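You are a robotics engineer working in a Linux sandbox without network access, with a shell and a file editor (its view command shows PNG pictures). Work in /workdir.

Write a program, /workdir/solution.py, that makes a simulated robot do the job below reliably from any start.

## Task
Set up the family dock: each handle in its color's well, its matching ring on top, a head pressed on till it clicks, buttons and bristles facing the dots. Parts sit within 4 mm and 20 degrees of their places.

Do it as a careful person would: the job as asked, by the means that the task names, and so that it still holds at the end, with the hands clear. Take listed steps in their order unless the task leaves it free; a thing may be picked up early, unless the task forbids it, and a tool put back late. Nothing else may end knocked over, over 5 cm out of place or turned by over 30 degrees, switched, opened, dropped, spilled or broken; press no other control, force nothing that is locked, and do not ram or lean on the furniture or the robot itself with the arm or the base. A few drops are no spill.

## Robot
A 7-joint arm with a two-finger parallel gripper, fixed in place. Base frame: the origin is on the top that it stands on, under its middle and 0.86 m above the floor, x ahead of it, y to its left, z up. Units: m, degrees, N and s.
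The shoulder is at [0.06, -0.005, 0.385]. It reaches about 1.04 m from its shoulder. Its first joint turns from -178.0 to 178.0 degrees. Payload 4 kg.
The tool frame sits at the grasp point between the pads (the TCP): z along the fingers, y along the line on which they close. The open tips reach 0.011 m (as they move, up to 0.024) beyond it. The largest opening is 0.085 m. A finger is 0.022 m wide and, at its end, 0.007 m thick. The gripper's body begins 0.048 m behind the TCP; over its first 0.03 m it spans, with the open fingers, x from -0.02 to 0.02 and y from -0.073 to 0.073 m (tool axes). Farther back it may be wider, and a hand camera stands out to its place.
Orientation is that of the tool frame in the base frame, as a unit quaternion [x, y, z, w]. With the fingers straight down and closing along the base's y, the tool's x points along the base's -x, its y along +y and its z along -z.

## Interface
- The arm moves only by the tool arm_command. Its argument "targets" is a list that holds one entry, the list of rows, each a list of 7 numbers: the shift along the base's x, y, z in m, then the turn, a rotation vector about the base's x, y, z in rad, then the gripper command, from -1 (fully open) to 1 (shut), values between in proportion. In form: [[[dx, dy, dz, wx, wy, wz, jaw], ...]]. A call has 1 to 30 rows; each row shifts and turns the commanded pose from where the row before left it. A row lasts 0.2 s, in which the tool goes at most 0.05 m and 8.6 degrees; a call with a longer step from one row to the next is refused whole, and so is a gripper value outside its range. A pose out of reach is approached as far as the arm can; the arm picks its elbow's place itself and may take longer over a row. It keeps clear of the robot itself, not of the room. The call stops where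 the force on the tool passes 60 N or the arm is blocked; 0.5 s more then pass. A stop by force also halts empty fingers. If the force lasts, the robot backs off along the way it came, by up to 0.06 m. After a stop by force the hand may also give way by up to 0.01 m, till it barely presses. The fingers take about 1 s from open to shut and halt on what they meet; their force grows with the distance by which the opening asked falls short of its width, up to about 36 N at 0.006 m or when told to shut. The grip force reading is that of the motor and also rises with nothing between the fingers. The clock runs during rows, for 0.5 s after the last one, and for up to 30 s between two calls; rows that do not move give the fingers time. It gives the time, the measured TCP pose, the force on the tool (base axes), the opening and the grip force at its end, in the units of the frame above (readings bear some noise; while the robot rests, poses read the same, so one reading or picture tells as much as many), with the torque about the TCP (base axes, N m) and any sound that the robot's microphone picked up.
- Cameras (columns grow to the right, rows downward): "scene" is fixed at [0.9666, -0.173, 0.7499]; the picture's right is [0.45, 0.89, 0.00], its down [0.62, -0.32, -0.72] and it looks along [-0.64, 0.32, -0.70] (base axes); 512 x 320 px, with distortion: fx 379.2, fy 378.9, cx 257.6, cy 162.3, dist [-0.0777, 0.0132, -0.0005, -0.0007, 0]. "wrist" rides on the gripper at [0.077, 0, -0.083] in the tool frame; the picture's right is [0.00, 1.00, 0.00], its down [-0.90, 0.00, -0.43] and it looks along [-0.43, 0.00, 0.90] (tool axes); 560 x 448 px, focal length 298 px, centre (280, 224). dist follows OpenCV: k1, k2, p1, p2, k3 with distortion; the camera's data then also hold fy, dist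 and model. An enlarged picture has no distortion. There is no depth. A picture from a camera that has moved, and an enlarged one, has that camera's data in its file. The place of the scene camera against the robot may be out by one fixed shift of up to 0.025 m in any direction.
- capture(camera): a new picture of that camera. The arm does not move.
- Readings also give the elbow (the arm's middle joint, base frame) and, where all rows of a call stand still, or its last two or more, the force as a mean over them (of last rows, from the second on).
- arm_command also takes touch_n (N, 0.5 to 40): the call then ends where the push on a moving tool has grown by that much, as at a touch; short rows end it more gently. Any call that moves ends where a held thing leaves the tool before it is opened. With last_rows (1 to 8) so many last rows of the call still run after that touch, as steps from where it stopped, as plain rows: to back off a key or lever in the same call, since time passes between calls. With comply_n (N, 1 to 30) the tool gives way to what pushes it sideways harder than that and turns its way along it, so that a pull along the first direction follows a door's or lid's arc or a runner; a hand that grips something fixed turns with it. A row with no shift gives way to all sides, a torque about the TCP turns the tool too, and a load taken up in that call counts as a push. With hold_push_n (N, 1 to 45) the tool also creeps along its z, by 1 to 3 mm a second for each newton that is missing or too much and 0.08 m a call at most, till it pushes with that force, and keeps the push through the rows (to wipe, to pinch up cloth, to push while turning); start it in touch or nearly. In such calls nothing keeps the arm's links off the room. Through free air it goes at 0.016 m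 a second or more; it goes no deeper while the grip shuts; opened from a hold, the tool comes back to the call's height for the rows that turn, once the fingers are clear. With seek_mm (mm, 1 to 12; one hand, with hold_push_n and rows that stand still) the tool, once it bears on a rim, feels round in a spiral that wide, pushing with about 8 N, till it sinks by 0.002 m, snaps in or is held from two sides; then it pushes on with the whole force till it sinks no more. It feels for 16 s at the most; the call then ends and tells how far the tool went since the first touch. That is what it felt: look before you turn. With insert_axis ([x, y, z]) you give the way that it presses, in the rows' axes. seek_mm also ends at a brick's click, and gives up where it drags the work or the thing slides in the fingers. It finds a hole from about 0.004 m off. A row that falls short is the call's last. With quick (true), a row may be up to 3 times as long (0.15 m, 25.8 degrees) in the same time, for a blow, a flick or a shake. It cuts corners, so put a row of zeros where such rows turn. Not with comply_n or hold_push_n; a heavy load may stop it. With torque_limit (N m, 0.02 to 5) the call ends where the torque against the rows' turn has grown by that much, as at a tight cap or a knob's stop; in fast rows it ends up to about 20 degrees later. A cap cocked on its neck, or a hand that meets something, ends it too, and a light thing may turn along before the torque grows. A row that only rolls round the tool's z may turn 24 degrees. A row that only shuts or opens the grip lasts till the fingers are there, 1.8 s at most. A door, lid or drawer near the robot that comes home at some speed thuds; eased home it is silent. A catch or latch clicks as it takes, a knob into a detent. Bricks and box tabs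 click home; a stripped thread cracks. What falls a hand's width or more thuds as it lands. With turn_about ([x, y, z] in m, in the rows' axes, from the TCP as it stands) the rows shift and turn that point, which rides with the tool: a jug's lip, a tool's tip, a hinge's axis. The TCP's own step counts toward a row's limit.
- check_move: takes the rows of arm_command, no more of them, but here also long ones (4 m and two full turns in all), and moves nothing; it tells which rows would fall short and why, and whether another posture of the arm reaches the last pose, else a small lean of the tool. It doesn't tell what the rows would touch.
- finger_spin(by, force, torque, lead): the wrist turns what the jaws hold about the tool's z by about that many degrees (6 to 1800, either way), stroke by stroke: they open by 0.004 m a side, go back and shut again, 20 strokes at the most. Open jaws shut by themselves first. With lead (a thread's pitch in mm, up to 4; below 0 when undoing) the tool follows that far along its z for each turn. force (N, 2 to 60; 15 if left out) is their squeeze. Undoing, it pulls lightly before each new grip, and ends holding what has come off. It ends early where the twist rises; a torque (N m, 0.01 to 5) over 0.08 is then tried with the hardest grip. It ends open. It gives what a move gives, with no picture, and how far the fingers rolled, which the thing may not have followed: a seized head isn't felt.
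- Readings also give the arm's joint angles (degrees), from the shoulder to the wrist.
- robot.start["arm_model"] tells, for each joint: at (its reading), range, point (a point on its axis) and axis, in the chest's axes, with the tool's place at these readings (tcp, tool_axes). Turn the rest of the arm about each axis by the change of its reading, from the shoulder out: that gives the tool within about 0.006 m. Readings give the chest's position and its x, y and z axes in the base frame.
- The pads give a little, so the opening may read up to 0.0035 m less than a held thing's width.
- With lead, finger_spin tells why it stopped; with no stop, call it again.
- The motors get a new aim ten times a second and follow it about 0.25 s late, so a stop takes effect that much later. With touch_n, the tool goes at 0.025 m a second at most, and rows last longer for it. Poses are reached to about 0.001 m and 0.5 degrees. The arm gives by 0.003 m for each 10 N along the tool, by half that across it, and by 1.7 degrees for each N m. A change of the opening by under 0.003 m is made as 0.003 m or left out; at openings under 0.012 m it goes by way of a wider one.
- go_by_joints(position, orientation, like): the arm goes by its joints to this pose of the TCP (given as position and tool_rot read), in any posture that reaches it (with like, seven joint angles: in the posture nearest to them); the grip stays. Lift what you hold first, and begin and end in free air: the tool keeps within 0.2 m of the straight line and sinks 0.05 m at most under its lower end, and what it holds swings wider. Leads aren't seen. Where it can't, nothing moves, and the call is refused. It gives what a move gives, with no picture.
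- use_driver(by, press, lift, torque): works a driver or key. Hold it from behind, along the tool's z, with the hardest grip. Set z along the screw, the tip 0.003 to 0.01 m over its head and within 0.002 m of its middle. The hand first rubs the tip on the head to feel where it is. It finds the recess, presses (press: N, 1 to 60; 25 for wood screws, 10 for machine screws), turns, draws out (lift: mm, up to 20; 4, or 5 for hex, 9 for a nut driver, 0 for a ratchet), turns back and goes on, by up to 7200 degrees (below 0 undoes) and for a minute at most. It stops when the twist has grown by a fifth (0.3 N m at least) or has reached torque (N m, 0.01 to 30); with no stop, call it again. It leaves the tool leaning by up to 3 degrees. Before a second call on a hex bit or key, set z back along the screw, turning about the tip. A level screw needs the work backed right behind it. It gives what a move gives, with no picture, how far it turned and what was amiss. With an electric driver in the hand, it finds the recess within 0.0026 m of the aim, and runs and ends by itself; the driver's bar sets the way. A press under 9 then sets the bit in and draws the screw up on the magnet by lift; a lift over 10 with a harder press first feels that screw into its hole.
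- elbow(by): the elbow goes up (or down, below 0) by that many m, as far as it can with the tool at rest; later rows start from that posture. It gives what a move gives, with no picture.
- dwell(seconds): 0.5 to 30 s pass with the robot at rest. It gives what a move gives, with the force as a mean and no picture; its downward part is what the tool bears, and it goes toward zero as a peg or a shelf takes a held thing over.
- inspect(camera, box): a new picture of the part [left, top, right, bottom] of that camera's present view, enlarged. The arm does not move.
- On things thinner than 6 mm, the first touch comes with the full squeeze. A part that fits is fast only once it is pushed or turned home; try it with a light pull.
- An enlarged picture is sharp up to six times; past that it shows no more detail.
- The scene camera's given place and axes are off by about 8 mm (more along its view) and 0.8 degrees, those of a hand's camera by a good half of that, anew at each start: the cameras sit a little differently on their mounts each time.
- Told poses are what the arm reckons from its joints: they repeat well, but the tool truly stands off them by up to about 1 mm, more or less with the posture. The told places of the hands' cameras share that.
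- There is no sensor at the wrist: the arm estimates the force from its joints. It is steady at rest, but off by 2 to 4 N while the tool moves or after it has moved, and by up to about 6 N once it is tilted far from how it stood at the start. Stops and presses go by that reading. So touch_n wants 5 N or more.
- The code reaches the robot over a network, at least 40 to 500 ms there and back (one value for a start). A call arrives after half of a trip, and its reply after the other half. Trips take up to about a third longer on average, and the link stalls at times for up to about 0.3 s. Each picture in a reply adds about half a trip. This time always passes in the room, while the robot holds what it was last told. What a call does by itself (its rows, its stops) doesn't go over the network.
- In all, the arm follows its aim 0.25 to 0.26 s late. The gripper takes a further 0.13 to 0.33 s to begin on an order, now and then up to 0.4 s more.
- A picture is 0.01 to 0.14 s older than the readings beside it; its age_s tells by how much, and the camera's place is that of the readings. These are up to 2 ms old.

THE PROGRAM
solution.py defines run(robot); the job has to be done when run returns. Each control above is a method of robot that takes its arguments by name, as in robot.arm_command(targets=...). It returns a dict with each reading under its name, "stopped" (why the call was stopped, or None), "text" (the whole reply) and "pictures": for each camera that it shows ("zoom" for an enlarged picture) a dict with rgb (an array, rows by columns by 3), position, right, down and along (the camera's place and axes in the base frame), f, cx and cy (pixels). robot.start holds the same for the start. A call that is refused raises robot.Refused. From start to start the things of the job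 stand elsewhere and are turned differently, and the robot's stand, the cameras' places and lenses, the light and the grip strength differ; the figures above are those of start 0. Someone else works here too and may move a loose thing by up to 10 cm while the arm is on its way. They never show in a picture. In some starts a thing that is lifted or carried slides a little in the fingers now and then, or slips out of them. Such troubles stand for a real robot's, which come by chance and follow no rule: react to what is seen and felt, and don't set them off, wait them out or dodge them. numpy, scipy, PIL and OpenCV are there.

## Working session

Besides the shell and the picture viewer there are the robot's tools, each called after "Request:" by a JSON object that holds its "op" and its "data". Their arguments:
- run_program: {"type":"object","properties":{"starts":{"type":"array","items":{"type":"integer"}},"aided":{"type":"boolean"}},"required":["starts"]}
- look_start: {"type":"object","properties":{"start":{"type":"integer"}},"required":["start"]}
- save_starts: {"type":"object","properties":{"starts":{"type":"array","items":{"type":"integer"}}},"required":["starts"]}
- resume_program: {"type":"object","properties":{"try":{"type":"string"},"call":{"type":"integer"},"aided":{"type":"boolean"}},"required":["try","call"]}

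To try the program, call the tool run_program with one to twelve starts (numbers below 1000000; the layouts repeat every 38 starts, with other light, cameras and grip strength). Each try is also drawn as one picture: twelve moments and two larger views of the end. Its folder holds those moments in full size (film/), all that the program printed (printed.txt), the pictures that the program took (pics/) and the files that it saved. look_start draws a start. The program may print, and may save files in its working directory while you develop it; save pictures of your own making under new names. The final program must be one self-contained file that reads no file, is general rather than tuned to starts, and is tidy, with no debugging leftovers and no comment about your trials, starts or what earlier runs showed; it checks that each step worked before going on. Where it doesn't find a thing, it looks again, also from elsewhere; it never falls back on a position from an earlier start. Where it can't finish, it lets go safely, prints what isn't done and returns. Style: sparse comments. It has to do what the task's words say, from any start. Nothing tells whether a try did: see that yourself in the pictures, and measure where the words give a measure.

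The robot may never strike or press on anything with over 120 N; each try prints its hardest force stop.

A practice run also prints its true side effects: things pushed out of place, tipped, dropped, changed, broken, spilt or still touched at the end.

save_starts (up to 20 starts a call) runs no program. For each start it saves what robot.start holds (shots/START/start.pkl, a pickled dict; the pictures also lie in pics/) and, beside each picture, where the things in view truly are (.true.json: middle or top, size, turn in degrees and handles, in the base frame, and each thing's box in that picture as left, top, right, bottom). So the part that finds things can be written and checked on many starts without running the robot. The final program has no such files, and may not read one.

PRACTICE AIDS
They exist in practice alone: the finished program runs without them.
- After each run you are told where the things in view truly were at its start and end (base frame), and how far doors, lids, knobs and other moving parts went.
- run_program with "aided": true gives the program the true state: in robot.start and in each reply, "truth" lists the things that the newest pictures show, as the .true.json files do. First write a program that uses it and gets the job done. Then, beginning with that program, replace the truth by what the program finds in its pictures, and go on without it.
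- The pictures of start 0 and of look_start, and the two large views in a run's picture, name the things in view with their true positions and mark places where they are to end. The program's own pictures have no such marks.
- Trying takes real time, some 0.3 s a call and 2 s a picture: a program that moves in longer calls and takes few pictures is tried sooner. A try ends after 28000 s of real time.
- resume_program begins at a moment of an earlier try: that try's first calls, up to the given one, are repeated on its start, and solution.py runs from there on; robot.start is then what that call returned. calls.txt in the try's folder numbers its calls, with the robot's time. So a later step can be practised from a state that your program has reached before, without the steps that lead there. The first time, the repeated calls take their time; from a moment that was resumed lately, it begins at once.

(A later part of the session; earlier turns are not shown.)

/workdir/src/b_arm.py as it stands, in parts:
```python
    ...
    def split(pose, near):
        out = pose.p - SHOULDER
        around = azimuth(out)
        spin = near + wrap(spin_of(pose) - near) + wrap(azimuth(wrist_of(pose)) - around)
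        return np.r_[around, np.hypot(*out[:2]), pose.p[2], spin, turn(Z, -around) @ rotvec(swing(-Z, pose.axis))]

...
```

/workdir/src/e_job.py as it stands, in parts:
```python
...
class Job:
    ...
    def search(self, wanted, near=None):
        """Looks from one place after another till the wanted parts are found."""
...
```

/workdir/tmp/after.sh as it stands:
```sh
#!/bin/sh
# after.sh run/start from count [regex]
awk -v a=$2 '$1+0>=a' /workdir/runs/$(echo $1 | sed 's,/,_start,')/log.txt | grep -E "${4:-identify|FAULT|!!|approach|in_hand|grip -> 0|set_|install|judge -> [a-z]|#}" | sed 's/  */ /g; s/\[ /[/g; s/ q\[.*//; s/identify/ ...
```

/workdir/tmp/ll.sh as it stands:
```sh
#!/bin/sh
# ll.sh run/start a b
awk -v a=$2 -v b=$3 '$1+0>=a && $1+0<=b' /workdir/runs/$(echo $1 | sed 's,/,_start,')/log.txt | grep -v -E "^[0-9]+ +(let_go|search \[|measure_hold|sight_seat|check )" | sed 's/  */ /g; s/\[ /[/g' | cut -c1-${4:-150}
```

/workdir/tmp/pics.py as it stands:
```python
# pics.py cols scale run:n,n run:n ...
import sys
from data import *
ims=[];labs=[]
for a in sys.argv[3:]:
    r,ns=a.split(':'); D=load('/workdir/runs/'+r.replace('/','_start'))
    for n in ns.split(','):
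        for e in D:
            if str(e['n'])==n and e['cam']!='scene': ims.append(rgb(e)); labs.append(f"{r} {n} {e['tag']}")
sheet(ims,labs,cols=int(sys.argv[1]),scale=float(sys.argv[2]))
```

Request:
{"op": "run_program", "data": {"starts": [32,40,45,59,61,62,63,65,73,74,81,86], "aided": true}}

```text
start 32: the program ran to its end; ended at 529 s after 357 calls; force stops 0; side effects: none; picture: runs/020_start32/film.png
truly, at the start (base frame, m): pink brush handle middle [0.31, 0.2, 0.084], turned 0.0 degrees; pink marker ring middle [0.272, 0.14, 0.012], turned 179.0 degrees; blue brush handle middle [0.31, 0.295, 0.084], turned 0.0 degrees; blue marker ring middle [0.355, 0.146, 0.016], turned 135.0 degrees; green brush handle middle [0.245, 0.295, 0.084], turned 0.0 degrees; green marker ring middle [0.581, 0.358, 0.004], turned -80.0 degrees; purple brush handle middle [0.245, 0.2, 0.084], turned 0.0 degrees; purple marker ring middle [0.634, 0.278, 0.016], turned -139.0 degrees; new brush head middle [0.65, 0.178, 0.05], turned 0.0 degrees; new brush head middle [0.715, 0.178, 0.05], turned 0.0 degrees; new brush head middle [0.65, 0.322, 0.05], turned 0.0 degrees; new brush head middle [0.715, 0.322, 0.05], turned 0.0 degrees; nail lamp timer key middle [0.062, 0.448, 0.086], slid to -0.0 (shut 0.0, open 0.003); nail lamp middle [0.09, 0.433, 0.042], turned 0.0 degrees; charger switch middle [0.26, 0.465, 0.027], turned to -0.0 degrees (shut 0.0, open 50.0); battery charger plug middle [0.28, 0.677, 0.192], turned 0.0 degrees
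truly, at the end (base frame, m): pink brush handle middle [0.396, 0.285, 0.094], turned 4.0 degrees; pink marker ring middle [0.396, 0.286, 0.144], turned 20.0 degrees; blue brush handle middle [0.452, 0.286, 0.094], turned 5.0 degrees; blue marker ring middle [0.452, 0.287, 0.144], turned -42.0 degrees; green brush handle middle [0.509, 0.286, 0.094], turned 4.0 degrees; green marker ring middle [0.509, 0.287, 0.144], turned -111.0 degrees; purple brush handle middle [0.563, 0.285, 0.094], turned 10.0 degrees; purple marker ring middle [0.564, 0.285, 0.144], turned 129.0 degrees; new brush head middle [0.452, 0.284, 0.186], turned 6.0 degrees; new brush head middle [0.396, 0.284, 0.186], turned 6.0 degrees; new brush head middle [0.563, 0.283, 0.186], turned 0.0 degrees; new brush head middle [0.508, 0.284, 0.186], turned -7.0 degrees; family dock middle [0.48, 0.278, 0.028], turned 0.0 degrees; toothbrush parts board middle [0.48, 0.245, 0.015], turned 0.0 degrees; brush washer key middle [0.62, 0.41, 0.038], slid to -0.0 (shut 0.0, open 0.003); shaker start key middle [0.435, 0.41, 0.035], slid to -0.0 (shut 0.0, open 0.003)
truly, parts that move: nail lamp timer key slides from 0 (shut) to 3 (open) mm: -0 at the start, -0 to -0 on the way, -0 at the end; charger switch turns from 0 (shut) to 50 (open) degrees: -0 at the start, -0 to -0 on the way, -0 at the end; shaker cradle turns from 0 (shut) to 8 (open) degrees: -0 at the start, -0 to -0 on the way, -0 at the end; shaker start key slides from 0 (shut) to 3 (open) mm: -0 at the start, -0 to -0 on the way, -0 at the end; brush washer key slides from 0 (shut) to 3 (open) mm: -0 at the start, -0 to -0 on the way, -0 at the end
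The dock is set up.

start 40: the program ran to its end; ended at 548 s after 332 calls; force stops 0; side effects: none; picture: runs/020_start40/film.png
truly, at the start (base frame, m): pink brush handle middle [0.26, 0.2, 0.084], turned 0.0 degrees; pink marker ring middle [0.68, 0.252, 0.016], turned 70.0 degrees; blue brush handle middle [0.26, 0.295, 0.084], turned 0.0 degrees; blue marker ring middle [0.268, 0.357, 0.004], turned -30.0 degrees; green brush handle middle [0.195, 0.295, 0.084], turned 0.0 degrees; green marker ring middle [0.484, 0.356, 0.004], turned -110.0 degrees; purple brush handle middle [0.195, 0.2, 0.084], turned 0.0 degrees; purple marker ring middle [0.164, 0.359, 0.004], turned 124.0 degrees; new brush head middle [0.6, 0.177, 0.05], turned 0.0 degrees; new brush head middle [0.665, 0.178, 0.05], turned 0.0 degrees; new brush head middle [0.6, 0.321, 0.05], turned 0.0 degrees; new brush head middle [0.665, 0.322, 0.05], turned 0.0 degrees; family dock middle [0.43, 0.278, 0.028], turned 0.0 degrees; toothbrush parts board middle [0.43, 0.245, 0.015], turned 0.0 degrees; shaker start key middle [0.385, 0.41, 0.035], slid to -0.0 (shut 0.0, open 0.003); brush washer key middle [0.57, 0.41, 0.038], slid to -0.0 (shut 0.0, open 0.003)
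truly, at the end (base frame, m): pink brush handle middle [0.346, 0.284, 0.094], turned 2.0 degrees; pink marker ring middle [0.346, 0.285, 0.144], turned -94.0 degrees; blue brush handle middle [0.402, 0.285, 0.094], turned 8.0 degrees; blue marker ring middle [0.403, 0.285, 0.144], turned -160.0 degrees; green brush handle middle [0.458, 0.285, 0.094], turned 7.0 degrees; green marker ring middle [0.458, 0.285, 0.144], turned 118.0 degrees; purple brush handle middle [0.513, 0.284, 0.094], turned 0.0 degrees; purple marker ring middle [0.513, 0.284, 0.144], turned -12.0 degrees; new brush head middle [0.402, 0.283, 0.186], turned 5.0 degrees; new brush head middle [0.346, 0.283, 0.186], turned 6.0 degrees; new brush head middle [0.513, 0.283, 0.186], turned 1.0 degrees; new brush head middle [0.458, 0.283, 0.186], turned 6.0 degrees; family dock middle [0.43, 0.278, 0.028], turned 0.0 degrees; toothbrush parts board middle [0.43, 0.245, 0.015], turned 0.0 degrees; brush washer key middle [0.57, 0.41, 0.038], slid to -0.0 (shut 0.0, open 0.003); shaker start key middle [0.385, 0.41, 0.035], slid to -0.0 (shut 0.0, open 0.003)
truly, parts that move: shaker start key slides from 0 (shut) to 3 (open) mm: -0 at the start, -0 to -0 on the way, -0 at the end; brush washer key slides from 0 (shut) to 3 (open) mm: -0 at the start, -0 to -0 on the way, -0 at the end; shaker cradle turns from 0 (shut) to 8 (open) degrees: -0 at the start, -0 to -0 on the way, -0 at the end; charger switch turns from 0 (shut) to 50 (open) degrees: -0 at the start, -0 to -0 on the way, -0 at the end; nail lamp timer key slides from 0 (shut) to 3 (open) mm: -0 at the start, -0 to -0 on the way, -0 at the end
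The dock is set up.

start 45: the program ran to its end; ended at 436 s after 320 calls; force stops 0; side effects: none; picture: runs/020_start45/film.png
truly, at the start (base frame, m): pink brush handle middle [0.31, 0.2, 0.084], turned 0.0 degrees; pink marker ring middle [0.7, 0.25, 0.016], turned 1.0 degrees; blue brush handle middle [0.31, 0.295, 0.084], turned 0.0 degrees; blue marker ring middle [0.507, 0.215, 0.016], turned -130.0 degrees; green brush handle middle [0.245, 0.295, 0.084], turned 0.0 degrees; green marker ring middle [0.372, 0.183, 0.016], turned 82.0 degrees; purple brush handle middle [0.245, 0.2, 0.084], turned 0.0 degrees; purple marker ring middle [0.19, 0.23, 0.004], turned 118.0 degrees; new brush head middle [0.65, 0.178, 0.05], turned 0.0 degrees; new brush head middle [0.715, 0.178, 0.05], turned 0.0 degrees; new brush head middle [0.65, 0.322, 0.05], turned 0.0 degrees; new brush head middle [0.715, 0.322, 0.05], turned 0.0 degrees; toothbrush parts board middle [0.48, 0.245, 0.015], turned 0.0 degrees; family dock middle [0.48, 0.278, 0.028], turned 0.0 degrees
truly, at the end (base frame, m): pink brush handle middle [0.396, 0.286, 0.094], turned 7.0 degrees; pink marker ring middle [0.396, 0.286, 0.144], turned -151.0 degrees; blue brush handle middle [0.452, 0.286, 0.094], turned 3.0 degrees; blue marker ring middle [0.452, 0.287, 0.144], turned -67.0 degrees; green brush handle middle [0.508, 0.285, 0.094], turned -3.0 degrees; green marker ring middle [0.509, 0.286, 0.144], turned 31.0 degrees; purple brush handle middle [0.563, 0.286, 0.094], turned 2.0 degrees; purple marker ring middle [0.564, 0.286, 0.144], turned -113.0 degrees; new brush head middle [0.452, 0.285, 0.186], turned 4.0 degrees; new brush head middle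 [0.396, 0.284, 0.186], turned 7.0 degrees; new brush head middle [0.563, 0.284, 0.186], turned 0.0 degrees; new brush head middle [0.508, 0.284, 0.186], turned -7.0 degrees; family dock middle [0.48, 0.278, 0.028], turned 0.0 degrees; toothbrush parts board middle [0.48, 0.245, 0.015], turned 0.0 degrees; shaker start key middle [0.435, 0.41, 0.035], slid to -0.0 (shut 0.0, open 0.003); shaker cradle middle [0.452, 0.455, 0.049], turned to -0.0 degrees (shut 0.0, open 8.0)
truly, parts that move: shaker start key slides from 0 (shut) to 3 (open) mm: -0 at the start, -0 to -0 on the way, -0 at the end; brush washer key slides from 0 (shut) to 3 (open) mm: -0 at the start, -0 to -0 on the way, -0 at the end; shaker cradle turns from 0 (shut) to 8 (open) degrees: -0 at the start, -0 to -0 on the way, -0 at the end; charger switch turns from 0 (shut) to 50 (open) degrees: -0 at the start, -0 to -0 on the way, -0 at the end
The dock is set up.

start 59: the program ran to its end; ended at 478 s after 334 calls; force stops 0; side effects: none; picture: runs/020_start59/film.png
truly, at the start (base frame, m): pink brush handle middle [0.31, 0.2, 0.084], turned 0.0 degrees; pink marker ring middle [0.413, 0.207, 0.016], turned 56.0 degrees; blue brush handle middle [0.31, 0.295, 0.084], turned 0.0 degrees; blue marker ring middle [0.63, 0.269, 0.016], turned -8.0 degrees; green brush handle middle [0.245, 0.295, 0.084], turned 0.0 degrees; green marker ring middle [0.711, 0.266, 0.016], turned 22.0 degrees; purple brush handle middle [0.245, 0.2, 0.084], turned 0.0 degrees; purple marker ring middle [0.329, 0.353, 0.01], turned 169.0 degrees; new brush head middle [0.65, 0.177, 0.05], turned 0.0 degrees; new brush head middle [0.715, 0.177, 0.05], turned 0.0 degrees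; new brush head middle [0.65, 0.321, 0.05], turned 0.0 degrees; new brush head middle [0.715, 0.321, 0.05], turned 0.0 degrees; family dock middle [0.48, 0.278, 0.028], turned 0.0 degrees; toothbrush parts board middle [0.48, 0.245, 0.015], turned 0.0 degrees
truly, at the end (base frame, m): pink brush handle middle [0.397, 0.284, 0.094], turned 5.0 degrees; pink marker ring middle [0.397, 0.284, 0.144], turned 117.0 degrees; blue brush handle middle [0.452, 0.285, 0.094], turned 7.0 degrees; blue marker ring middle [0.453, 0.285, 0.144], turned -85.0 degrees; green brush handle middle [0.509, 0.286, 0.094], turned 2.0 degrees; green marker ring middle [0.51, 0.286, 0.144], turned -101.0 degrees; purple brush handle middle [0.564, 0.286, 0.094], turned 7.0 degrees; purple marker ring middle [0.565, 0.286, 0.144], turned -74.0 degrees; new brush head middle [0.453, 0.283, 0.186], turned 8.0 degrees; new brush head middle [0.397, 0.283, 0.186], turned 7.0 degrees; new brush head middle [0.564, 0.284, 0.186], turned 0.0 degrees; new brush head middle [0.509, 0.284, 0.186], turned -1.0 degrees; family dock middle [0.48, 0.278, 0.028], turned 0.0 degrees; toothbrush parts board middle [0.48, 0.245, 0.015], turned 0.0 degrees; brush washer key middle [0.62, 0.41, 0.038], slid to -0.0 (shut 0.0, open 0.003); shaker start key middle [0.435, 0.41, 0.035], slid to -0.0 (shut 0.0, open 0.003)
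truly, parts that move: shaker start key slides from 0 (shut) to 3 (open) mm: -0 at the start, -0 to -0 on the way, -0 at the end; shaker cradle turns from 0 (shut) to 8 (open) degrees: -0 at the start, -0 to -0 on the way, -0 at the end; brush washer key slides from 0 (shut) to 3 (open) mm: -0 at the start, -0 to -0 on the way, -0 at the end; charger switch turns from 0 (shut) to 50 (open) degrees: -0 at the start, -0 to -0 on the way, -0 at the end
The dock is set up.

start 61: the program ran to its end; ended at 730 s after 478 calls; force stops 0; side effects: none; picture: runs/020_start61/film.png
truly, at the start (base frame, m): pink brush handle middle [0.31, 0.2, 0.084], turned 0.0 degrees; pink marker ring middle [0.441, 0.365, 0.004], turned 25.0 degrees; blue brush handle middle [0.31, 0.295, 0.084], turned 0.0 degrees; blue marker ring middle [0.286, 0.149, 0.016], turned -40.0 degrees; green brush handle middle [0.245, 0.295, 0.084], turned 0.0 degrees; green marker ring middle [0.775, 0.192, 0.004], turned -172.0 degrees; purple brush handle middle [0.245, 0.2, 0.084], turned 0.0 degrees; purple marker ring middle [0.386, 0.159, 0.016], turned 86.0 degrees; new brush head middle [0.65, 0.178, 0.05], turned 0.0 degrees; new brush head middle [0.715, 0.178, 0.05], turned 0.0 degrees; new brush head middle [0.65, 0.322, 0.05], turned 0.0 degrees; new brush head middle [0.715, 0.322, 0.05], turned 0.0 degrees; brush washer plug middle [0.34, 0.677, 0.192], turned 0.0 degrees; battery charger plug middle [0.28, 0.677, 0.192], turned 0.0 degrees; shaker cradle middle [0.452, 0.455, 0.049], turned to -0.0 degrees (shut 0.0, open 8.0); charger switch middle [0.26, 0.465, 0.027], turned to -0.0 degrees (shut 0.0, open 50.0)
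truly, at the end (base frame, m): pink brush handle middle [0.396, 0.285, 0.094], turned 1.0 degrees; pink marker ring middle [0.397, 0.286, 0.144], turned -115.0 degrees; blue brush handle middle [0.453, 0.285, 0.094], turned 1.0 degrees; blue marker ring middle [0.453, 0.285, 0.144], turned -171.0 degrees; green brush handle middle [0.508, 0.286, 0.094], turned 3.0 degrees; green marker ring middle [0.509, 0.286, 0.144], turned 145.0 degrees; purple brush handle middle [0.565, 0.286, 0.094], turned 2.0 degrees; purple marker ring middle [0.565, 0.286, 0.144], turned -4.0 degrees; new brush head middle [0.453, 0.283, 0.186], turned 8.0 degrees; new brush head middle [0.396, 0.283, 0.186], turned 7.0 degrees; new brush head middle [0.565, 0.284, 0.186], turned 1.0 degrees; new brush head middle [0.508, 0.284, 0.186], turned -8.0 degrees; family dock middle [0.48, 0.279, 0.028], turned 0.0 degrees; toothbrush parts board middle [0.48, 0.245, 0.015], turned 0.0 degrees; brush washer key middle [0.62, 0.41, 0.038], slid to -0.0 (shut 0.0, open 0.003); shaker start key middle [0.435, 0.41, 0.035], slid to -0.0 (shut 0.0, open 0.003)
truly, parts that move: shaker cradle turns from 0 (shut) to 8 (open) degrees: -0 at the start, -0 to -0 on the way, -0 at the end; charger switch turns from 0 (shut) to 50 (open) degrees: -0 at the start, -0 to -0 on the way, -0 at the end; shaker start key slides from 0 (shut) to 3 (open) mm: -0 at the start, -0 to -0 on the way, -0 at the end; brush washer key slides from 0 (shut) to 3 (open) mm: -0 at the start, -0 to -0 on the way, -0 at the end; nail lamp timer key slides from 0 (shut) to 3 (open) mm: -0 at the start, -0 to -0 on the way, -0 at the end; flosser switch turns from 0 (shut) to 50 (open) degrees: -0 at the start, -0 to -0 on the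 way, -0 at the end
Trouble: the white head is no longer where it was
Trouble: the hand cannot get at the blue ring
Trouble: the hand cannot get at the blue ring
Trouble: the hand cannot get at the blue ring
Trouble: the hand cannot get at the blue ring
Trouble: the hand cannot get at the blue ring
Trouble: the hand cannot get at the blue ring
Trouble: the hand cannot get at the blue ring
Trouble: the hand cannot get at the blue ring
Trouble: the hand cannot get at the blue ring
Trouble: the hand cannot get at the blue ring
Trouble: the hand cannot get at the blue ring
The dock is set up.

start 62: the program ran to its end; ended at 524 s after 337 calls; force stops 0; side effects: none; picture: runs/020_start62/film.png
truly, at the start (base frame, m): pink brush handle middle [0.31, 0.2, 0.084], turned 0.0 degrees; pink marker ring middle [0.734, 0.282, 0.016], turned -29.0 degrees; blue brush handle middle [0.31, 0.295, 0.084], turned 0.0 degrees; blue marker ring middle [0.264, 0.151, 0.016], turned -19.0 degrees; green brush handle middle [0.245, 0.295, 0.084], turned 0.0 degrees; green marker ring middle [0.483, 0.147, 0.016], turned -92.0 degrees; purple brush handle middle [0.245, 0.2, 0.084], turned 0.0 degrees; purple marker ring middle [0.383, 0.209, 0.016], turned 18.0 degrees; new brush head middle [0.65, 0.178, 0.05], turned 0.0 degrees; new brush head middle [0.715, 0.178, 0.05], turned 0.0 degrees; new brush head middle [0.65, 0.322, 0.05], turned 0.0 degrees; new brush head middle [0.715, 0.322, 0.05], turned 0.0 degrees; battery charger plug middle [0.28, 0.677, 0.192], turned 0.0 degrees; brush washer plug middle [0.34, 0.677, 0.192], turned 0.0 degrees; charger switch middle [0.26, 0.465, 0.027], turned to -0.0 degrees (shut 0.0, open 50.0);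 gauze box middle [0.514, 0.578, 0.543], turned -8.0 degrees
truly, at the end (base frame, m): pink brush handle middle [0.396, 0.286, 0.094], turned 3.0 degrees; pink marker ring middle [0.396, 0.287, 0.144], turned -154.0 degrees; blue brush handle middle [0.452, 0.286, 0.094], turned 2.0 degrees; blue marker ring middle [0.452, 0.286, 0.144], turned -160.0 degrees; green brush handle middle [0.509, 0.286, 0.094], turned 4.0 degrees; green marker ring middle [0.509, 0.287, 0.144], turned 152.0 degrees; purple brush handle middle [0.565, 0.285, 0.094], turned 2.0 degrees; purple marker ring middle [0.565, 0.285, 0.144], turned 69.0 degrees; new brush head middle [0.509, 0.284, 0.186], turned 9.0 degrees; new brush head middle [0.453, 0.285, 0.186], turned 9.0 degrees; new brush head middle [0.565, 0.283, 0.186], turned 2.0 degrees; new brush head middle [0.396, 0.284, 0.186], turned 8.0 degrees; family dock middle [0.48, 0.279, 0.028], turned 0.0 degrees; toothbrush parts board middle [0.48, 0.245, 0.015], turned 0.0 degrees; shaker cradle middle [0.452, 0.455, 0.049], turned to -0.0 degrees (shut 0.0, open 8.0); brush washer key middle [0.62, 0.41, 0.038], slid to -0.0 (shut 0.0, open 0.003)
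truly, parts that move: charger switch turns from 0 (shut) to 50 (open) degrees: -0 at the start, -0 to -0 on the way, -0 at the end; shaker start key slides from 0 (shut) to 3 (open) mm: -0 at the start, -0 to -0 on the way, -0 at the end; shaker cradle turns from 0 (shut) to 8 (open) degrees: -0 at the start, -0 to -0 on the way, -0 at the end; brush washer key slides from 0 (shut) to 3 (open) mm: -0 at the start, -0 to -0 on the way, -0 at the end; soap drawer slides from 0 (shut) to 630 (open) mm: 0 at the start, 0 to 0 on the way, 0 at the end
The dock is set up.

start 63: the program ran to its end; ended at 977 s after 573 calls; force stops 0; side effects: none; picture: runs/020_start63/film.png
truly, at the start (base frame, m): pink brush handle middle [0.31, 0.2, 0.084], turned 0.0 degrees; pink marker ring middle [0.713, 0.272, 0.016], turned -157.0 degrees; blue brush handle middle [0.31, 0.295, 0.084], turned 0.0 degrees; blue marker ring middle [0.608, 0.166, 0.016], turned -138.0 degrees; green brush handle middle [0.245, 0.295, 0.084], turned 0.0 degrees; green marker ring middle [0.51, 0.34, 0.016], turned 44.0 degrees; purple brush handle middle [0.245, 0.2, 0.084], turned 0.0 degrees; purple marker ring middle [0.316, 0.344, 0.016], turned -22.0 degrees; new brush head middle [0.65, 0.178, 0.05], turned 0.0 degrees; new brush head middle [0.715, 0.178, 0.05], turned 0.0 degrees; new brush head middle [0.65, 0.322, 0.05], turned 0.0 degrees; new brush head middle [0.715, 0.322, 0.05], turned 0.0 degrees; family dock middle [0.48, 0.278, 0.028], turned 0.0 degrees; toothbrush parts board middle [0.48, 0.245, 0.015], turned 0.0 degrees
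truly, at the end (base frame, m): pink brush handle middle [0.397, 0.286, 0.094], turned 0.0 degrees; pink marker ring middle [0.397, 0.286, 0.144], turned 54.0 degrees; blue brush handle middle [0.452, 0.286, 0.094], turned 4.0 degrees; blue marker ring middle [0.453, 0.286, 0.144], turned 178.0 degrees; green brush handle middle [0.508, 0.284, 0.094], turned 2.0 degrees; green marker ring middle [0.508, 0.285, 0.144], turned -76.0 degrees; purple brush handle middle [0.565, 0.286, 0.094], turned 3.0 degrees; purple marker ring middle [0.565, 0.286, 0.144], turned -158.0 degrees; new brush head middle [0.541, 0.085, 0.038], turned 3.0 degrees; new brush head middle [0.397, 0.285, 0.186], turned -3.0 degrees; new brush head middle [0.565, 0.284, 0.186], turned -4.0 degrees; new brush head middle [0.508, 0.283, 0.186], turned -5.0 degrees; family dock middle [0.48, 0.278, 0.028], turned 0.0 degrees; toothbrush parts board middle [0.48, 0.245, 0.015], turned 0.0 degrees; brush washer key middle [0.62, 0.41, 0.038], slid to -0.0 (shut 0.0, open 0.003); shaker start key middle [0.435, 0.41, 0.035], slid to -0.0 (shut 0.0, open 0.003)
truly, parts that move: shaker start key slides from 0 (shut) to 3 (open) mm: -0 at the start, -0 to -0 on the way, -0 at the end; brush washer key slides from 0 (shut) to 3 (open) mm: -0 at the start, -0 to -0 on the way, -0 at the end; shaker cradle turns from 0 (shut) to 8 (open) degrees: -0 at the start, -0 to -0 on the way, -0 at the end; charger switch turns from 0 (shut) to 50 (open) degrees: -0 at the start, -0 to -0 on the way, -0 at the end
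Trouble: the arm did not arrive (stopped in row 11: the held thing left the tool; the commanded pose is now the measured one)
Not done: the white head is not in its seat

start 65: the program ran to its end; ended at 487 s after 321 calls; force stops 0; side effects: none; picture: runs/020_start65/film.png
truly, at the start (base frame, m): pink brush handle middle [0.078, 0.361, 0.084], turned 45.0 degrees; pink marker ring middle [0.276, 0.563, 0.016], turned 124.0 degrees; blue brush handle middle [0.011, 0.428, 0.084], turned 45.0 degrees; blue marker ring middle [0.353, 0.661, 0.016], turned 169.0 degrees; green brush handle middle [-0.035, 0.382, 0.084], turned 45.0 degrees; green marker ring middle [0.159, 0.438, 0.016], turned 45.0 degrees; purple brush handle middle [0.032, 0.315, 0.084], turned 45.0 degrees; purple marker ring middle [0.111, 0.391, 0.016], turned -48.0 degrees; new brush head middle [0.334, 0.585, 0.05], turned 45.0 degrees; new brush head middle [0.38, 0.631, 0.05], turned 45.0 degrees; new brush head middle [0.232, 0.687, 0.05], turned 45.0 degrees; new brush head middle [0.278, 0.733, 0.05], turned 45.0 degrees; shaker start key middle [0.018, 0.598, 0.035], slid to -0.0 (shut 0.0, open 0.003); family dock middle [0.143, 0.536, 0.028], turned 45.0 degrees; shaker cradle middle [-0.002, 0.641, 0.049], turned to -0.0 degrees (shut 0.0, open 8.0); toothbrush parts board middle [0.166, 0.513, 0.015], turned 45.0 degrees
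truly, at the end (base frame, m): pink brush handle middle [0.08, 0.482, 0.094], turned 47.0 degrees; pink marker ring middle [0.079, 0.482, 0.144], turned 124.0 degrees; blue brush handle middle [0.118, 0.522, 0.094], turned 48.0 degrees; blue marker ring middle [0.118, 0.523, 0.144], turned -147.0 degrees; green brush handle middle [0.158, 0.562, 0.094], turned 45.0 degrees; green marker ring middle [0.158, 0.562, 0.144], turned 82.0 degrees; purple brush handle middle [0.196, 0.601, 0.094], turned 49.0 degrees; purple marker ring middle [0.196, 0.602, 0.144], turned 88.0 degrees; new brush head middle [0.119, 0.521, 0.186], turned 53.0 degrees; new brush head middle [0.081, 0.481, 0.186], turned 54.0 degrees; new brush head middle [0.198, 0.6, 0.186], turned 47.0 degrees; new brush head middle [0.159, 0.56, 0.186], turned 47.0 degrees; family dock middle [0.143, 0.536, 0.028], turned 45.0 degrees; toothbrush parts board middle [0.166, 0.513, 0.015], turned 45.0 degrees; shaker cradle middle [-0.002, 0.641, 0.049], turned to -0.0 degrees (shut 0.0, open 8.0); brush washer key middle [0.148, 0.728, 0.038], slid to -0.0 (shut 0.0, open 0.003)
truly, parts that move: shaker start key slides from 0 (shut) to 3 (open) mm: -0 at the start, -0 to -0 on the way, -0 at the end; shaker cradle turns from 0 (shut) to 8 (open) degrees: -0 at the start, -0 to -0 on the way, -0 at the end; brush washer key slides from 0 (shut) to 3 (open) mm: -0 at the start, -0 to -0 on the way, -0 at the end; charger switch turns from 0 (shut) to 50 (open) degrees: -0 at the start, -0 to -0 on the way, -0 at the end; nail lamp timer key slides from 0 (shut) to 3 (open) mm: -0 at the start, -0 to -0 on the way, -0 at the end
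The dock is set up.

start 73: the program ran to its end; ended at 470 s after 326 calls; force stops 0; side effects: none; picture: runs/020_start73/film.png
truly, at the start (base frame, m): pink brush handle middle [0.078, 0.361, 0.084], turned 45.0 degrees; pink marker ring middle [0.315, 0.5, 0.004], turned 158.0 degrees; blue brush handle middle [0.011, 0.428, 0.084], turned 45.0 degrees; blue marker ring middle [0.248, 0.637, 0.016], turned -43.0 degrees; green brush handle middle [-0.035, 0.382, 0.084], turned 45.0 degrees; green marker ring middle [0.271, 0.552, 0.016], turned 57.0 degrees; purple brush handle middle [0.032, 0.315, 0.084], turned 45.0 degrees; purple marker ring middle [0.042, 0.259, 0.016], turned 138.0 degrees; new brush head middle [0.334, 0.585, 0.05], turned 45.0 degrees; new brush head middle [0.38, 0.631, 0.05], turned 45.0 degrees; new brush head middle [0.232, 0.687, 0.05], turned 45.0 degrees; new brush head middle [0.278, 0.733, 0.05], turned 45.0 degrees; family dock middle [0.143, 0.536, 0.028], turned 45.0 degrees; toothbrush parts board middle [0.166, 0.513, 0.015], turned 45.0 degrees; shaker start key middle [0.018, 0.598, 0.035], slid to -0.0 (shut 0.0, open 0.003); brush washer key middle [0.148, 0.728, 0.038], slid to -0.0 (shut 0.0, open 0.003)
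truly, at the end (base frame, m): pink brush handle middle [0.079, 0.482, 0.094], turned 47.0 degrees; pink marker ring middle [0.079, 0.482, 0.144], turned -139.0 degrees; blue brush handle middle [0.119, 0.521, 0.094], turned 46.0 degrees; blue marker ring middle [0.119, 0.522, 0.144], turned -115.0 degrees; green brush handle middle [0.158, 0.562, 0.094], turned 42.0 degrees; green marker ring middle [0.158, 0.562, 0.144], turned -27.0 degrees; purple brush handle middle [0.197, 0.6, 0.094], turned 47.0 degrees; purple marker ring middle [0.197, 0.6, 0.144], turned 33.0 degrees; new brush head middle [0.12, 0.52, 0.186], turned 52.0 degrees; new brush head middle [0.081, 0.481, 0.186], turned 52.0 degrees; new brush head middle [0.199, 0.598, 0.186], turned 46.0 degrees; new brush head middle [0.159, 0.56, 0.186], turned 37.0 degrees; family dock middle [0.143, 0.536, 0.028], turned 45.0 degrees; toothbrush parts board middle [0.166, 0.513, 0.015], turned 45.0 degrees; shaker start key middle [0.018, 0.598, 0.035], slid to -0.0 (shut 0.0, open 0.003); shaker cradle middle [-0.002, 0.641, 0.049], turned to -0.0 degrees (shut 0.0, open 8.0)
truly, parts that move: shaker start key slides from 0 (shut) to 3 (open) mm: -0 at the start, -0 to -0 on the way, -0 at the end; brush washer key slides from 0 (shut) to 3 (open) mm: -0 at the start, -0 to -0 on the way, -0 at the end; shaker cradle turns from 0 (shut) to 8 (open) degrees: -0 at the start, -0 to -0 on the way, -0 at the end; charger switch turns from 0 (shut) to 50 (open) degrees: -0 at the start, -0 to -0 on the way, -0 at the end
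The dock is set up.

start 74: the program ran to its end; ended at 475 s after 328 calls; force stops 0; side effects: none; picture: runs/020_start74/film.png
truly, at the start (base frame, m): pink brush handle middle [0.31, 0.2, 0.084], turned 0.0 degrees; pink marker ring middle [0.408, 0.359, 0.004], turned -70.0 degrees; blue brush handle middle [0.31, 0.295, 0.084], turned 0.0 degrees; blue marker ring middle [0.677, 0.247, 0.016], turned 130.0 degrees; green brush handle middle [0.245, 0.295, 0.084], turned 0.0 degrees; green marker ring middle [0.35, 0.153, 0.016], turned 24.0 degrees; purple brush handle middle [0.245, 0.2, 0.084], turned 0.0 degrees; purple marker ring middle [0.729, 0.26, 0.016], turned -122.0 degrees; new brush head middle [0.65, 0.178, 0.05], turned 0.0 degrees; new brush head middle [0.715, 0.178, 0.05], turned 0.0 degrees; new brush head middle [0.65, 0.322, 0.05], turned 0.0 degrees; new brush head middle [0.715, 0.322, 0.05], turned 0.0 degrees; charger switch middle [0.26, 0.465, 0.027], turned to -0.0 degrees (shut 0.0, open 50.0); battery charger middle [0.3, 0.493, 0.024], turned 0.0 degrees; shaker start key middle [0.435, 0.41, 0.035], slid to -0.0 (shut 0.0, open 0.003); shaker cradle middle [0.452, 0.455, 0.049], turned to -0.0 degrees (shut 0.0, open 8.0)
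truly, at the end (base frame, m): pink brush handle middle [0.397, 0.285, 0.094], turned 2.0 degrees; pink marker ring middle [0.397, 0.286, 0.144], turned 168.0 degrees; blue brush handle middle [0.453, 0.286, 0.094], turned 3.0 degrees; blue marker ring middle [0.454, 0.285, 0.144], turned -24.0 degrees; green brush handle middle [0.509, 0.286, 0.094], turned 1.0 degrees; green marker ring middle [0.509, 0.286, 0.144], turned -142.0 degrees; purple brush handle middle [0.564, 0.286, 0.094], turned 3.0 degrees; purple marker ring middle [0.565, 0.286, 0.144], turned 66.0 degrees; new brush head middle [0.453, 0.284, 0.186], turned 7.0 degrees; new brush head middle [0.397, 0.284, 0.186], turned 7.0 degrees; new brush head middle [0.564, 0.284, 0.186], turned -1.0 degrees; new brush head middle [0.509, 0.284, 0.186], turned -3.0 degrees; family dock middle [0.48, 0.278, 0.028], turned 0.0 degrees; toothbrush parts board middle [0.48, 0.245, 0.015], turned 0.0 degrees; shaker start key middle [0.435, 0.41, 0.035], slid to -0.0 (shut 0.0, open 0.003); shaker cradle middle [0.452, 0.455, 0.049], turned to -0.0 degrees (shut 0.0, open 8.0)
truly, parts that move: charger switch turns from 0 (shut) to 50 (open) degrees: -0 at the start, -0 to -0 on the way, -0 at the end; shaker start key slides from 0 (shut) to 3 (open) mm: -0 at the start, -0 to -0 on the way, -0 at the end; shaker cradle turns from 0 (shut) to 8 (open) degrees: -0 at the start, -0 to -0 on the way, -0 at the end; brush washer key slides from 0 (shut) to 3 (open) mm: -0 at the start, -0 to -0 on the way, -0 at the end; flosser switch turns from 0 (shut) to 50 (open) degrees: -0 at the start, -0 to -0 on the way, -0 at the end
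The dock is set up.

start 81: the program ran to its end; ended at 428 s after 324 calls; force stops 0; side effects: none; picture: runs/020_start81/film.png
truly, at the start (base frame, m): pink brush handle middle [0.078, 0.361, 0.084], turned 45.0 degrees; pink marker ring middle [0.029, 0.538, 0.004], turned 65.0 degrees; blue brush handle middle [0.011, 0.428, 0.084], turned 45.0 degrees; blue marker ring middle [0.326, 0.658, 0.016], turned 127.0 degrees; green brush handle middle [-0.035, 0.382, 0.084], turned 45.0 degrees; green marker ring middle [0.154, 0.412, 0.016], turned 28.0 degrees; purple brush handle middle [0.032, 0.315, 0.084], turned 45.0 degrees; purple marker ring middle [0.283, 0.626, 0.016], turned 64.0 degrees; new brush head middle [0.334, 0.585, 0.05], turned 45.0 degrees; new brush head middle [0.38, 0.631, 0.05], turned 45.0 degrees; new brush head middle [0.232, 0.687, 0.05], turned 45.0 degrees; new brush head middle [0.278, 0.733, 0.05], turned 45.0 degrees
truly, at the end (base frame, m): pink brush handle middle [0.079, 0.481, 0.094], turned 45.0 degrees; pink marker ring middle [0.079, 0.482, 0.144], turned -67.0 degrees; blue brush handle middle [0.119, 0.521, 0.094], turned 45.0 degrees; blue marker ring middle [0.12, 0.522, 0.144], turned -13.0 degrees; green brush handle middle [0.158, 0.561, 0.094], turned 41.0 degrees; green marker ring middle [0.159, 0.562, 0.144], turned 64.0 degrees; purple brush handle middle [0.197, 0.6, 0.094], turned 47.0 degrees; purple marker ring middle [0.197, 0.601, 0.144], turned 81.0 degrees; new brush head middle [0.121, 0.52, 0.186], turned 53.0 degrees; new brush head middle [0.08, 0.48, 0.186], turned 52.0 degrees; new brush head middle [0.199, 0.599, 0.186], turned 45.0 degrees; new brush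 head middle [0.16, 0.56, 0.186], turned 37.0 degrees; family dock middle [0.143, 0.536, 0.028], turned 45.0 degrees; toothbrush parts board middle [0.166, 0.513, 0.015], turned 45.0 degrees; brush washer key middle [0.148, 0.728, 0.038], slid to -0.0 (shut 0.0, open 0.003); shaker start key middle [0.018, 0.598, 0.035], slid to -0.0 (shut 0.0, open 0.003)
truly, parts that move: shaker start key slides from 0 (shut) to 3 (open) mm: -0 at the start, -0 to -0 on the way, -0 at the end; shaker cradle turns from 0 (shut) to 8 (open) degrees: -0 at the start, -0 to -0 on the way, -0 at the end; charger switch turns from 0 (shut) to 50 (open) degrees: -0 at the start, -0 to -0 on the way, -0 at the end; nail lamp timer key slides from 0 (shut) to 3 (open) mm: -0 at the start, -0 to -0 on the way, -0 at the end; brush washer key slides from 0 (shut) to 3 (open) mm: -0 at the start, -0 to -0 on the way, -0 at the end
The dock is set up.

start 86: the program ran to its end; ended at 448 s after 338 calls; force stops 0; side effects: none; picture: runs/020_start86/film.png
truly, at the start (base frame, m): pink brush handle middle [0.113, 0.325, 0.084], turned 45.0 degrees; pink marker ring middle [0.03, 0.472, 0.004], turned -68.0 degrees; blue brush handle middle [0.046, 0.392, 0.084], turned 45.0 degrees; blue marker ring middle [0.296, 0.527, 0.016], turned 180.0 degrees; green brush handle middle [0.0, 0.346, 0.084], turned 45.0 degrees; green marker ring middle [0.226, 0.381, 0.016], turned 74.0 degrees; purple brush handle middle [0.067, 0.279, 0.084], turned 45.0 degrees; purple marker ring middle [0.135, 0.551, 0.016], turned 125.0 degrees; new brush head middle [0.37, 0.55, 0.05], turned 45.0 degrees; new brush head middle [0.416, 0.596, 0.05], turned 45.0 degrees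; new brush head middle [0.268, 0.651, 0.05], turned 45.0 degrees; new brush head middle [0.314, 0.697, 0.05], turned 45.0 degrees; charger switch middle [-0.109, 0.477, 0.027], turned to -0.0 degrees (shut 0.0, open 50.0); nail lamp timer key middle [-0.238, 0.325, 0.086], slid to -0.0 (shut 0.0, open 0.003); battery charger plug middle [-0.245, 0.641, 0.192], turned 45.0 degrees; brush washer plug middle [-0.203, 0.683, 0.192], turned 45.0 degrees
truly, at the end (base frame, m): pink brush handle middle [0.114, 0.447, 0.094], turned 48.0 degrees; pink marker ring middle [0.115, 0.448, 0.144], turned 164.0 degrees; blue brush handle middle [0.153, 0.486, 0.094], turned 48.0 degrees; blue marker ring middle [0.153, 0.487, 0.144], turned -176.0 degrees; green brush handle middle [0.193, 0.526, 0.094], turned 46.0 degrees; green marker ring middle [0.194, 0.527, 0.144], turned 23.0 degrees; purple brush handle middle [0.233, 0.567, 0.094], turned 47.0 degrees; purple marker ring middle [0.233, 0.567, 0.144], turned -21.0 degrees; new brush head middle [0.155, 0.485, 0.186], turned 51.0 degrees; new brush head middle [0.116, 0.446, 0.186], turned 51.0 degrees; new brush head middle [0.234, 0.565, 0.186], turned 44.0 degrees; new brush head middle [0.194, 0.525, 0.186], turned 39.0 degrees; family dock middle [0.178, 0.501, 0.028], turned 45.0 degrees; toothbrush parts board middle [0.202, 0.477, 0.015], turned 45.0 degrees; shaker start key middle [0.053, 0.562, 0.035], slid to -0.0 (shut 0.0, open 0.003); shaker cradle middle [0.033, 0.606, 0.049], turned to -0.0 degrees (shut 0.0, open 8.0)
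truly, parts that move: charger switch turns from 0 (shut) to 50 (open) degrees: -0 at the start, -0 to -0 on the way, -0 at the end; nail lamp timer key slides from 0 (shut) to 3 (open) mm: -0 at the start, -0 to -0 on the way, -0 at the end; shaker start key slides from 0 (shut) to 3 (open) mm: -0 at the start, -0 to -0 on the way, -0 at the end; shaker cradle turns from 0 (shut) to 8 (open) degrees: -0 at the start, -0 to -0 on the way, -0 at the end; brush washer key slides from 0 (shut) to 3 (open) mm: -0 at the start, -0 to -0 on the way, -0 at the end
Trouble: the blue ring does not sit right in the fingers
The dock is set up.
```

```bash
cd /workdir; grep -n "left the tool" runs/020_start63/log.txt | head -2; tmp/after.sh 020/63 225 48 "identify|!!|approach|in_hand|set_a|install|#" | grep -v snap; echo; tmp/after.sh 020/61 25 40 "identify blue ring|!!|set_a|install"
```

```text
219:262    # stopped in row 11: the held thing left the tool; the commanded pose is now the measured on thud [-0.3, 0.8, 0.1]
220:262   !! Trouble the arm did not arrive (stopped in row 11: the held thing left the tool; the commanded pose is now the measured one)
226 install white head 2
229 id white head q1.00 c[234.8 77.6 49.5] t0 y-0  d[-0.6 -1.2 0.7] t0 y0
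229 approach -> cost 18 yaw -120 lean 22 open 30.0 at [-10.3 0. -5. ]
236 in_hand white head q0.81 d[0.1 -0.1 0.8] a0.1/0 c[28. 40.4 248.1] t0 y-7  d[-0.8 -2.1 1.1] t0 y0
253 install white head 1
256 id white head q0.98 c[169.7 -66.7 49.5] t0 y-0  d[-0.8 -1. 0.7] t0 y-0
256 approach -> cost 11 yaw -60 lean 8 open 30.0 at [3.6 0. -6.8]
262 # stopped in row 11: the held thing left the tool; the commanded pose is now the measured on thud [-0.3, 0.8, 0.1]
262 !! Trouble the arm did not arrive (stopped in row 11: the held thing left the tool; the commanded pose is now the me
276 id white head q1.00 c[234.5 -66.3 49.5] t0 y-0  d[-0.6 -1.4 0.7] t0 y-0
277 id white head q1.00 c[125.9 -59.7 23.8] t84 y23  d[-0.1 0. -2.7] t85 y25
278 id white head q0.40 c[128.9 -60.4 14.3] t80 y-146  d[-3.1 0.8 6.8] t85 y25
279 id white head q0.00 none
284 id white head q0.45 c[-90.5 6.1 67.5] t0 y120  d[117.4 31.3 118.7] t1 y-5
285 id white head q0.46 c[-46.6 -18.6 19.2] t97 y150  d[172.4 -41.1 1.9] t85 y25
286 id white head q0.46 c[-73.8 18.7 19.9] t90 y129  d[100.7 18.7 166.2] t1 y-5
291 id white head q1.00 c[126.3 -58.9 22.1] t87 y24  d[-0.5 -0.8 -0.9] t85 y25
292 id white head q1.00 c[125.9 -59.2 23.8] t84 y23  d[-0. -0.5 -2.6] t85 y25
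293 id white head q0.46 c[-20.2 65. 37.6] t91 y-101  d[47.1 -27.6 148.5] t1 y-5
297 id white head q1.00 c[125.1 -59.1 23.9] t84 y22  d[0.7 -0.5 -2.8] t85 y25
298 id white head q0.80 c[121. -59.1 29.5] t75 y16  d[4.8 -0.5 -8.4] t85 y25
299 id white head q0.36 c[-389.1 -37.4 14.4] t80 y15  d[416.1 74.8 171.8] t1 y-5
303 id white head q1.00 c[126.8 -58.9 23.9] t84 y23  d[-0.9 -0.7 -2.7] t85 y25
303 install white head 0
306 id white head q1.00 c[234.6 -66.7 49.5] t0 y-0  d[-0.8 -1. 0.7] t0 y-0
306 approach -> cost 0 yaw -88 lean 0 open 30.0 at [0. 0. -7.]
313 in_hand white head q0.92 d[-0.2 -0. 1.3] a0.1/0 c[-84.6 39.8 247.5] t0 y-0  d[-0.5 -1.3 1.7] t0 y-2
328 set_aside white head
332 id white head q1.00 c[126.2 -59.1 23.8] t84 y25  d[-0.1 -0.4 -2.6] t85 y25
332 approach -> cost 8 yaw 113 lean 35 open 24.0 at [-5.7 0. 21.2]
341 in_hand white head q0.96 d[-0.6 -0.2 1.7] a0.2/0 c[59. -160.5 81.8] t0 y-14  d[-0.7 -1. 1.3] t1 y-10
347 id white head q0.66 c[62. -156. 37.5] t0 y-14  d[-1.7 -4.6 0.7] t0 y-10
347 set_aside white head
351 id white head q1.00 c[60.8 -159.1 37.5] t0 y-14  d[-0.5 -1.5 0.7] t0 y-10
351 approach -> cost 0 yaw -102 lean 0 open 30.0 at [0. 0. -7.]
358 in_hand white head q0.83 d[0. -0.1 0.7] a0.0/0 c[60.6 -160.7 82. ] t0 y-0  d[-0.3 -1.9 1.1] t0 y1
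364 id white head q1.00 c[60.8 -160.2 37.5] t0 y0  d[-0.5 -1.3 0.7] t0 y2
364 set_aside white head
367 id white head q1.00 c[60.7 -160.4 37.5] t0 y0  d[-0.4 -1.2 0.7] t0 y2
367 approach -> cost 0 yaw -86 lean 0 open 30.0 at [0. -0. -7.]
374 in_hand white head q0.88 d[0.1 -0.1 1.2] a0.0/0 c[60.1 -160.5 82.7] t0 y0  d[-0.8 -2.1 1.5] t0 y-2
380 id white head q1.00 c[60.3 -160.4 37.5] t0 y-0  d[-1. -1.2 0.7] t0 y-3
380 set_aside white head
383 id white head q1.00 c[60.4 -160.1 37.5] t0 y-0  d[-1.1 -1.4 0.7] t0 y-3
383 approach -> cost 0 yaw -90 lean 0 open 30.0 at [0. 0. -7.]
390 in_hand white head q0.84 d[0.1 -0. 1. ] a0.0/0 c[60.1 -159.7 82.6] t0 y-0  d[-0.8 -1.9 1.6] t0 y-3

29 id blue ring q0.97 c[-193.7 -95.6 16. ] t0 y-0  d[-0.3 -1. -0.2] t0 y-40
36 set_aside white head
39 !! Trouble the white head is no longer where it was
44 install blue handle 1
62 install green handle 2
80 install purple handle 3
98 install pink handle 0
116 install pink ring 0
134 install blue ring 1
137 id blue ring q0.74 c[-193.9 -100.6 7.9] t22 y179  d[-0.2 4.1 7.9] t0 y-40
137 !! Trouble the hand cannot get at the blue ring
146 id blue ring q0.98 c[-194. -96.4 16. ] t0 y0  d[-0.1 -0.2 -0.2] t0 y-40
146 install green ring 2
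164 install purple ring 3
182 install blue ring 1
185 id blue ring q0.78 c[-193.9 -100.5 7.8] t21 y180  d[-0.3 4. 8. ] t0 y-40
185 !! Trouble the hand cannot get at the blue ring
194 id blue ring q0.98 c[-193.9 -96.3 16. ] t0 y0  d[-0.3 -0.2 -0.2] t0 y-40
194 install blue ring 1
198 id blue ring q0.78 c[-193.9 -100.6 7.8] t21 y180  d[-0.2 4.1 8. ] t0 y-40
198 !! Trouble the hand cannot get at the blue ring
207 id blue ring q0.98 c[-193.9 -96.2 16. ] t0 y0  d[-0.3 -0.4 -0.2] t0 y-40
207 install blue ring 1
211 id blue ring q0.78 c[-193.8 -100.6 7.8] t21 y180  d[-0.3 4. 8. ] t0 y-40
211 !! Trouble the hand cannot get at the blue ring
220 id blue ring q0.98 c[-194. -96.3 16. ] t0 y0  d[-0.2 -0.2 -0.2] t0 y-40
220 install blue ring 1
224 id blue ring q0.77 c[-194. -100.5 7.8] t21 y180  d[-0.1 3.9 8. ] t0 y-40
224 !! Trouble the hand cannot get at the blue ring
233 id blue ring q0.98 c[-193.8 -96.4 16. ] t0 y0  d[-0.4 -0.2 -0.2] t0 y-40
233 install blue ring 1
237 id blue ring q0.78 c[-193.9 -100.5 7.8] t21 y-180  d[-0.3 4. 8. ] t0 y-40
237 !! Trouble the hand cannot get at the blue ring
246 id blue ring q0.98 c[-193.9 -96.4 16. ] t0 y0  d[-0.3 -0.1 -0.2] t0 y-40
246 install blue ring 1
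250 id blue ring q0.77 c[-194. -100.4 7.8] t21 y-180  d[-0.1 3.9 7.9] t0 y-40
250 !! Trouble the hand cannot get at the blue ring
259 id blue ring q0.98 c[-193.7 -96.1 16. ] t0 y-0  d[-0.4 -0.4 -0.2] t0 y-40
259 install blue ring 1
263 id blue ring q0.76 c[-194. -100.6 7.8] t21 y180  d[-0.2 4.1 7.9] t0 y-40
```

```bash
cd /workdir; tmp/ll.sh 020/61 28 43 | grep -v facing | cut -c1-120; tmp/ll.sh 020/63 276 303 | grep -E "tufts" | tr '\n' ';'; echo; cat runs/0*/log.txt 2>/dev/null | python3 -c "
import sys,re
o=[]
for l in sys.stdin:
    m=re.search(r'identify white head q([\d.]+).*true d\[(.*?)\]',l)
    if m and max(abs(float(x)) for x in m[2].split())>15: o.append(float(m[1]))
print(sorted(o)[-15:])"; cd tmp; python3 pics.py 3 0.7 020/61:39,137,146 020/63:277,292,303
```

```text
28 identify pink ring q0.97 c[-39.2 119.9 4. ] t0 y-0 | true d[-0. -0.4 -0.2] t180 y25
29 identify blue ring q0.97 c[-193.7 -95.6 16. ] t0 y-0 | true d[-0.3 -1. -0.2] t0 y-40
30 identify green ring q0.95 c[294.9 -52.8 4. ] t0 y-0 | true d[0. -0.5 -0.2] t180 y-172
31 identify purple ring q0.92 c[-93.9 -85.7 16. ] t0 y-0 | true d[-0.1 -0.8 -0.2] t0 y86
32 identify white head q1.00 c[235. -65.8 49.5] t0 y0 | true d[-0.1 -1.5 0.3] t0 y0
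32 shows_tufts True
33 identify white head q1.00 c[235.2 78.3 49.5] t0 y-0 | true d[-0.4 -1.6 0.3] t0 y0
33 shows_tufts True
34 identify white head q1.00 c[170. -65.8 49.5] t0 y0 | true d[-0. -1.6 0.3] t0 y0
34 shows_tufts True
35 identify white head q0.48 c[-195.5 -56.5 58.1] t55 y79 | true d[365.5 -10.9 -8.3] t0 y0
36 identify white head q0.57 c[-65. 48.8 89.7] t92 y97 | true d[234.8 27.9 -39.9] t0 y0
36 shows_tufts True
36 clear_the_way
36 set_aside white head
39 identify white head q0.42 c[-259.2 22.7 8.6] t89 y103 | true d[429.1 54. 41.2] t0 y0
39 !! Trouble the white head is no longer where it was
276 shows_tufts True;277 shows_tufts False;291 shows_tufts False;292 shows_tufts False;297 shows_tufts False;298 shows_tufts False;303 shows_tufts True;
[0.74, 0.75, 0.76, 0.78, 0.8, 0.81, 0.85, 0.92, 0.92, 0.94, 0.99, 0.99, 1.0, 1.0, 1.0]
```

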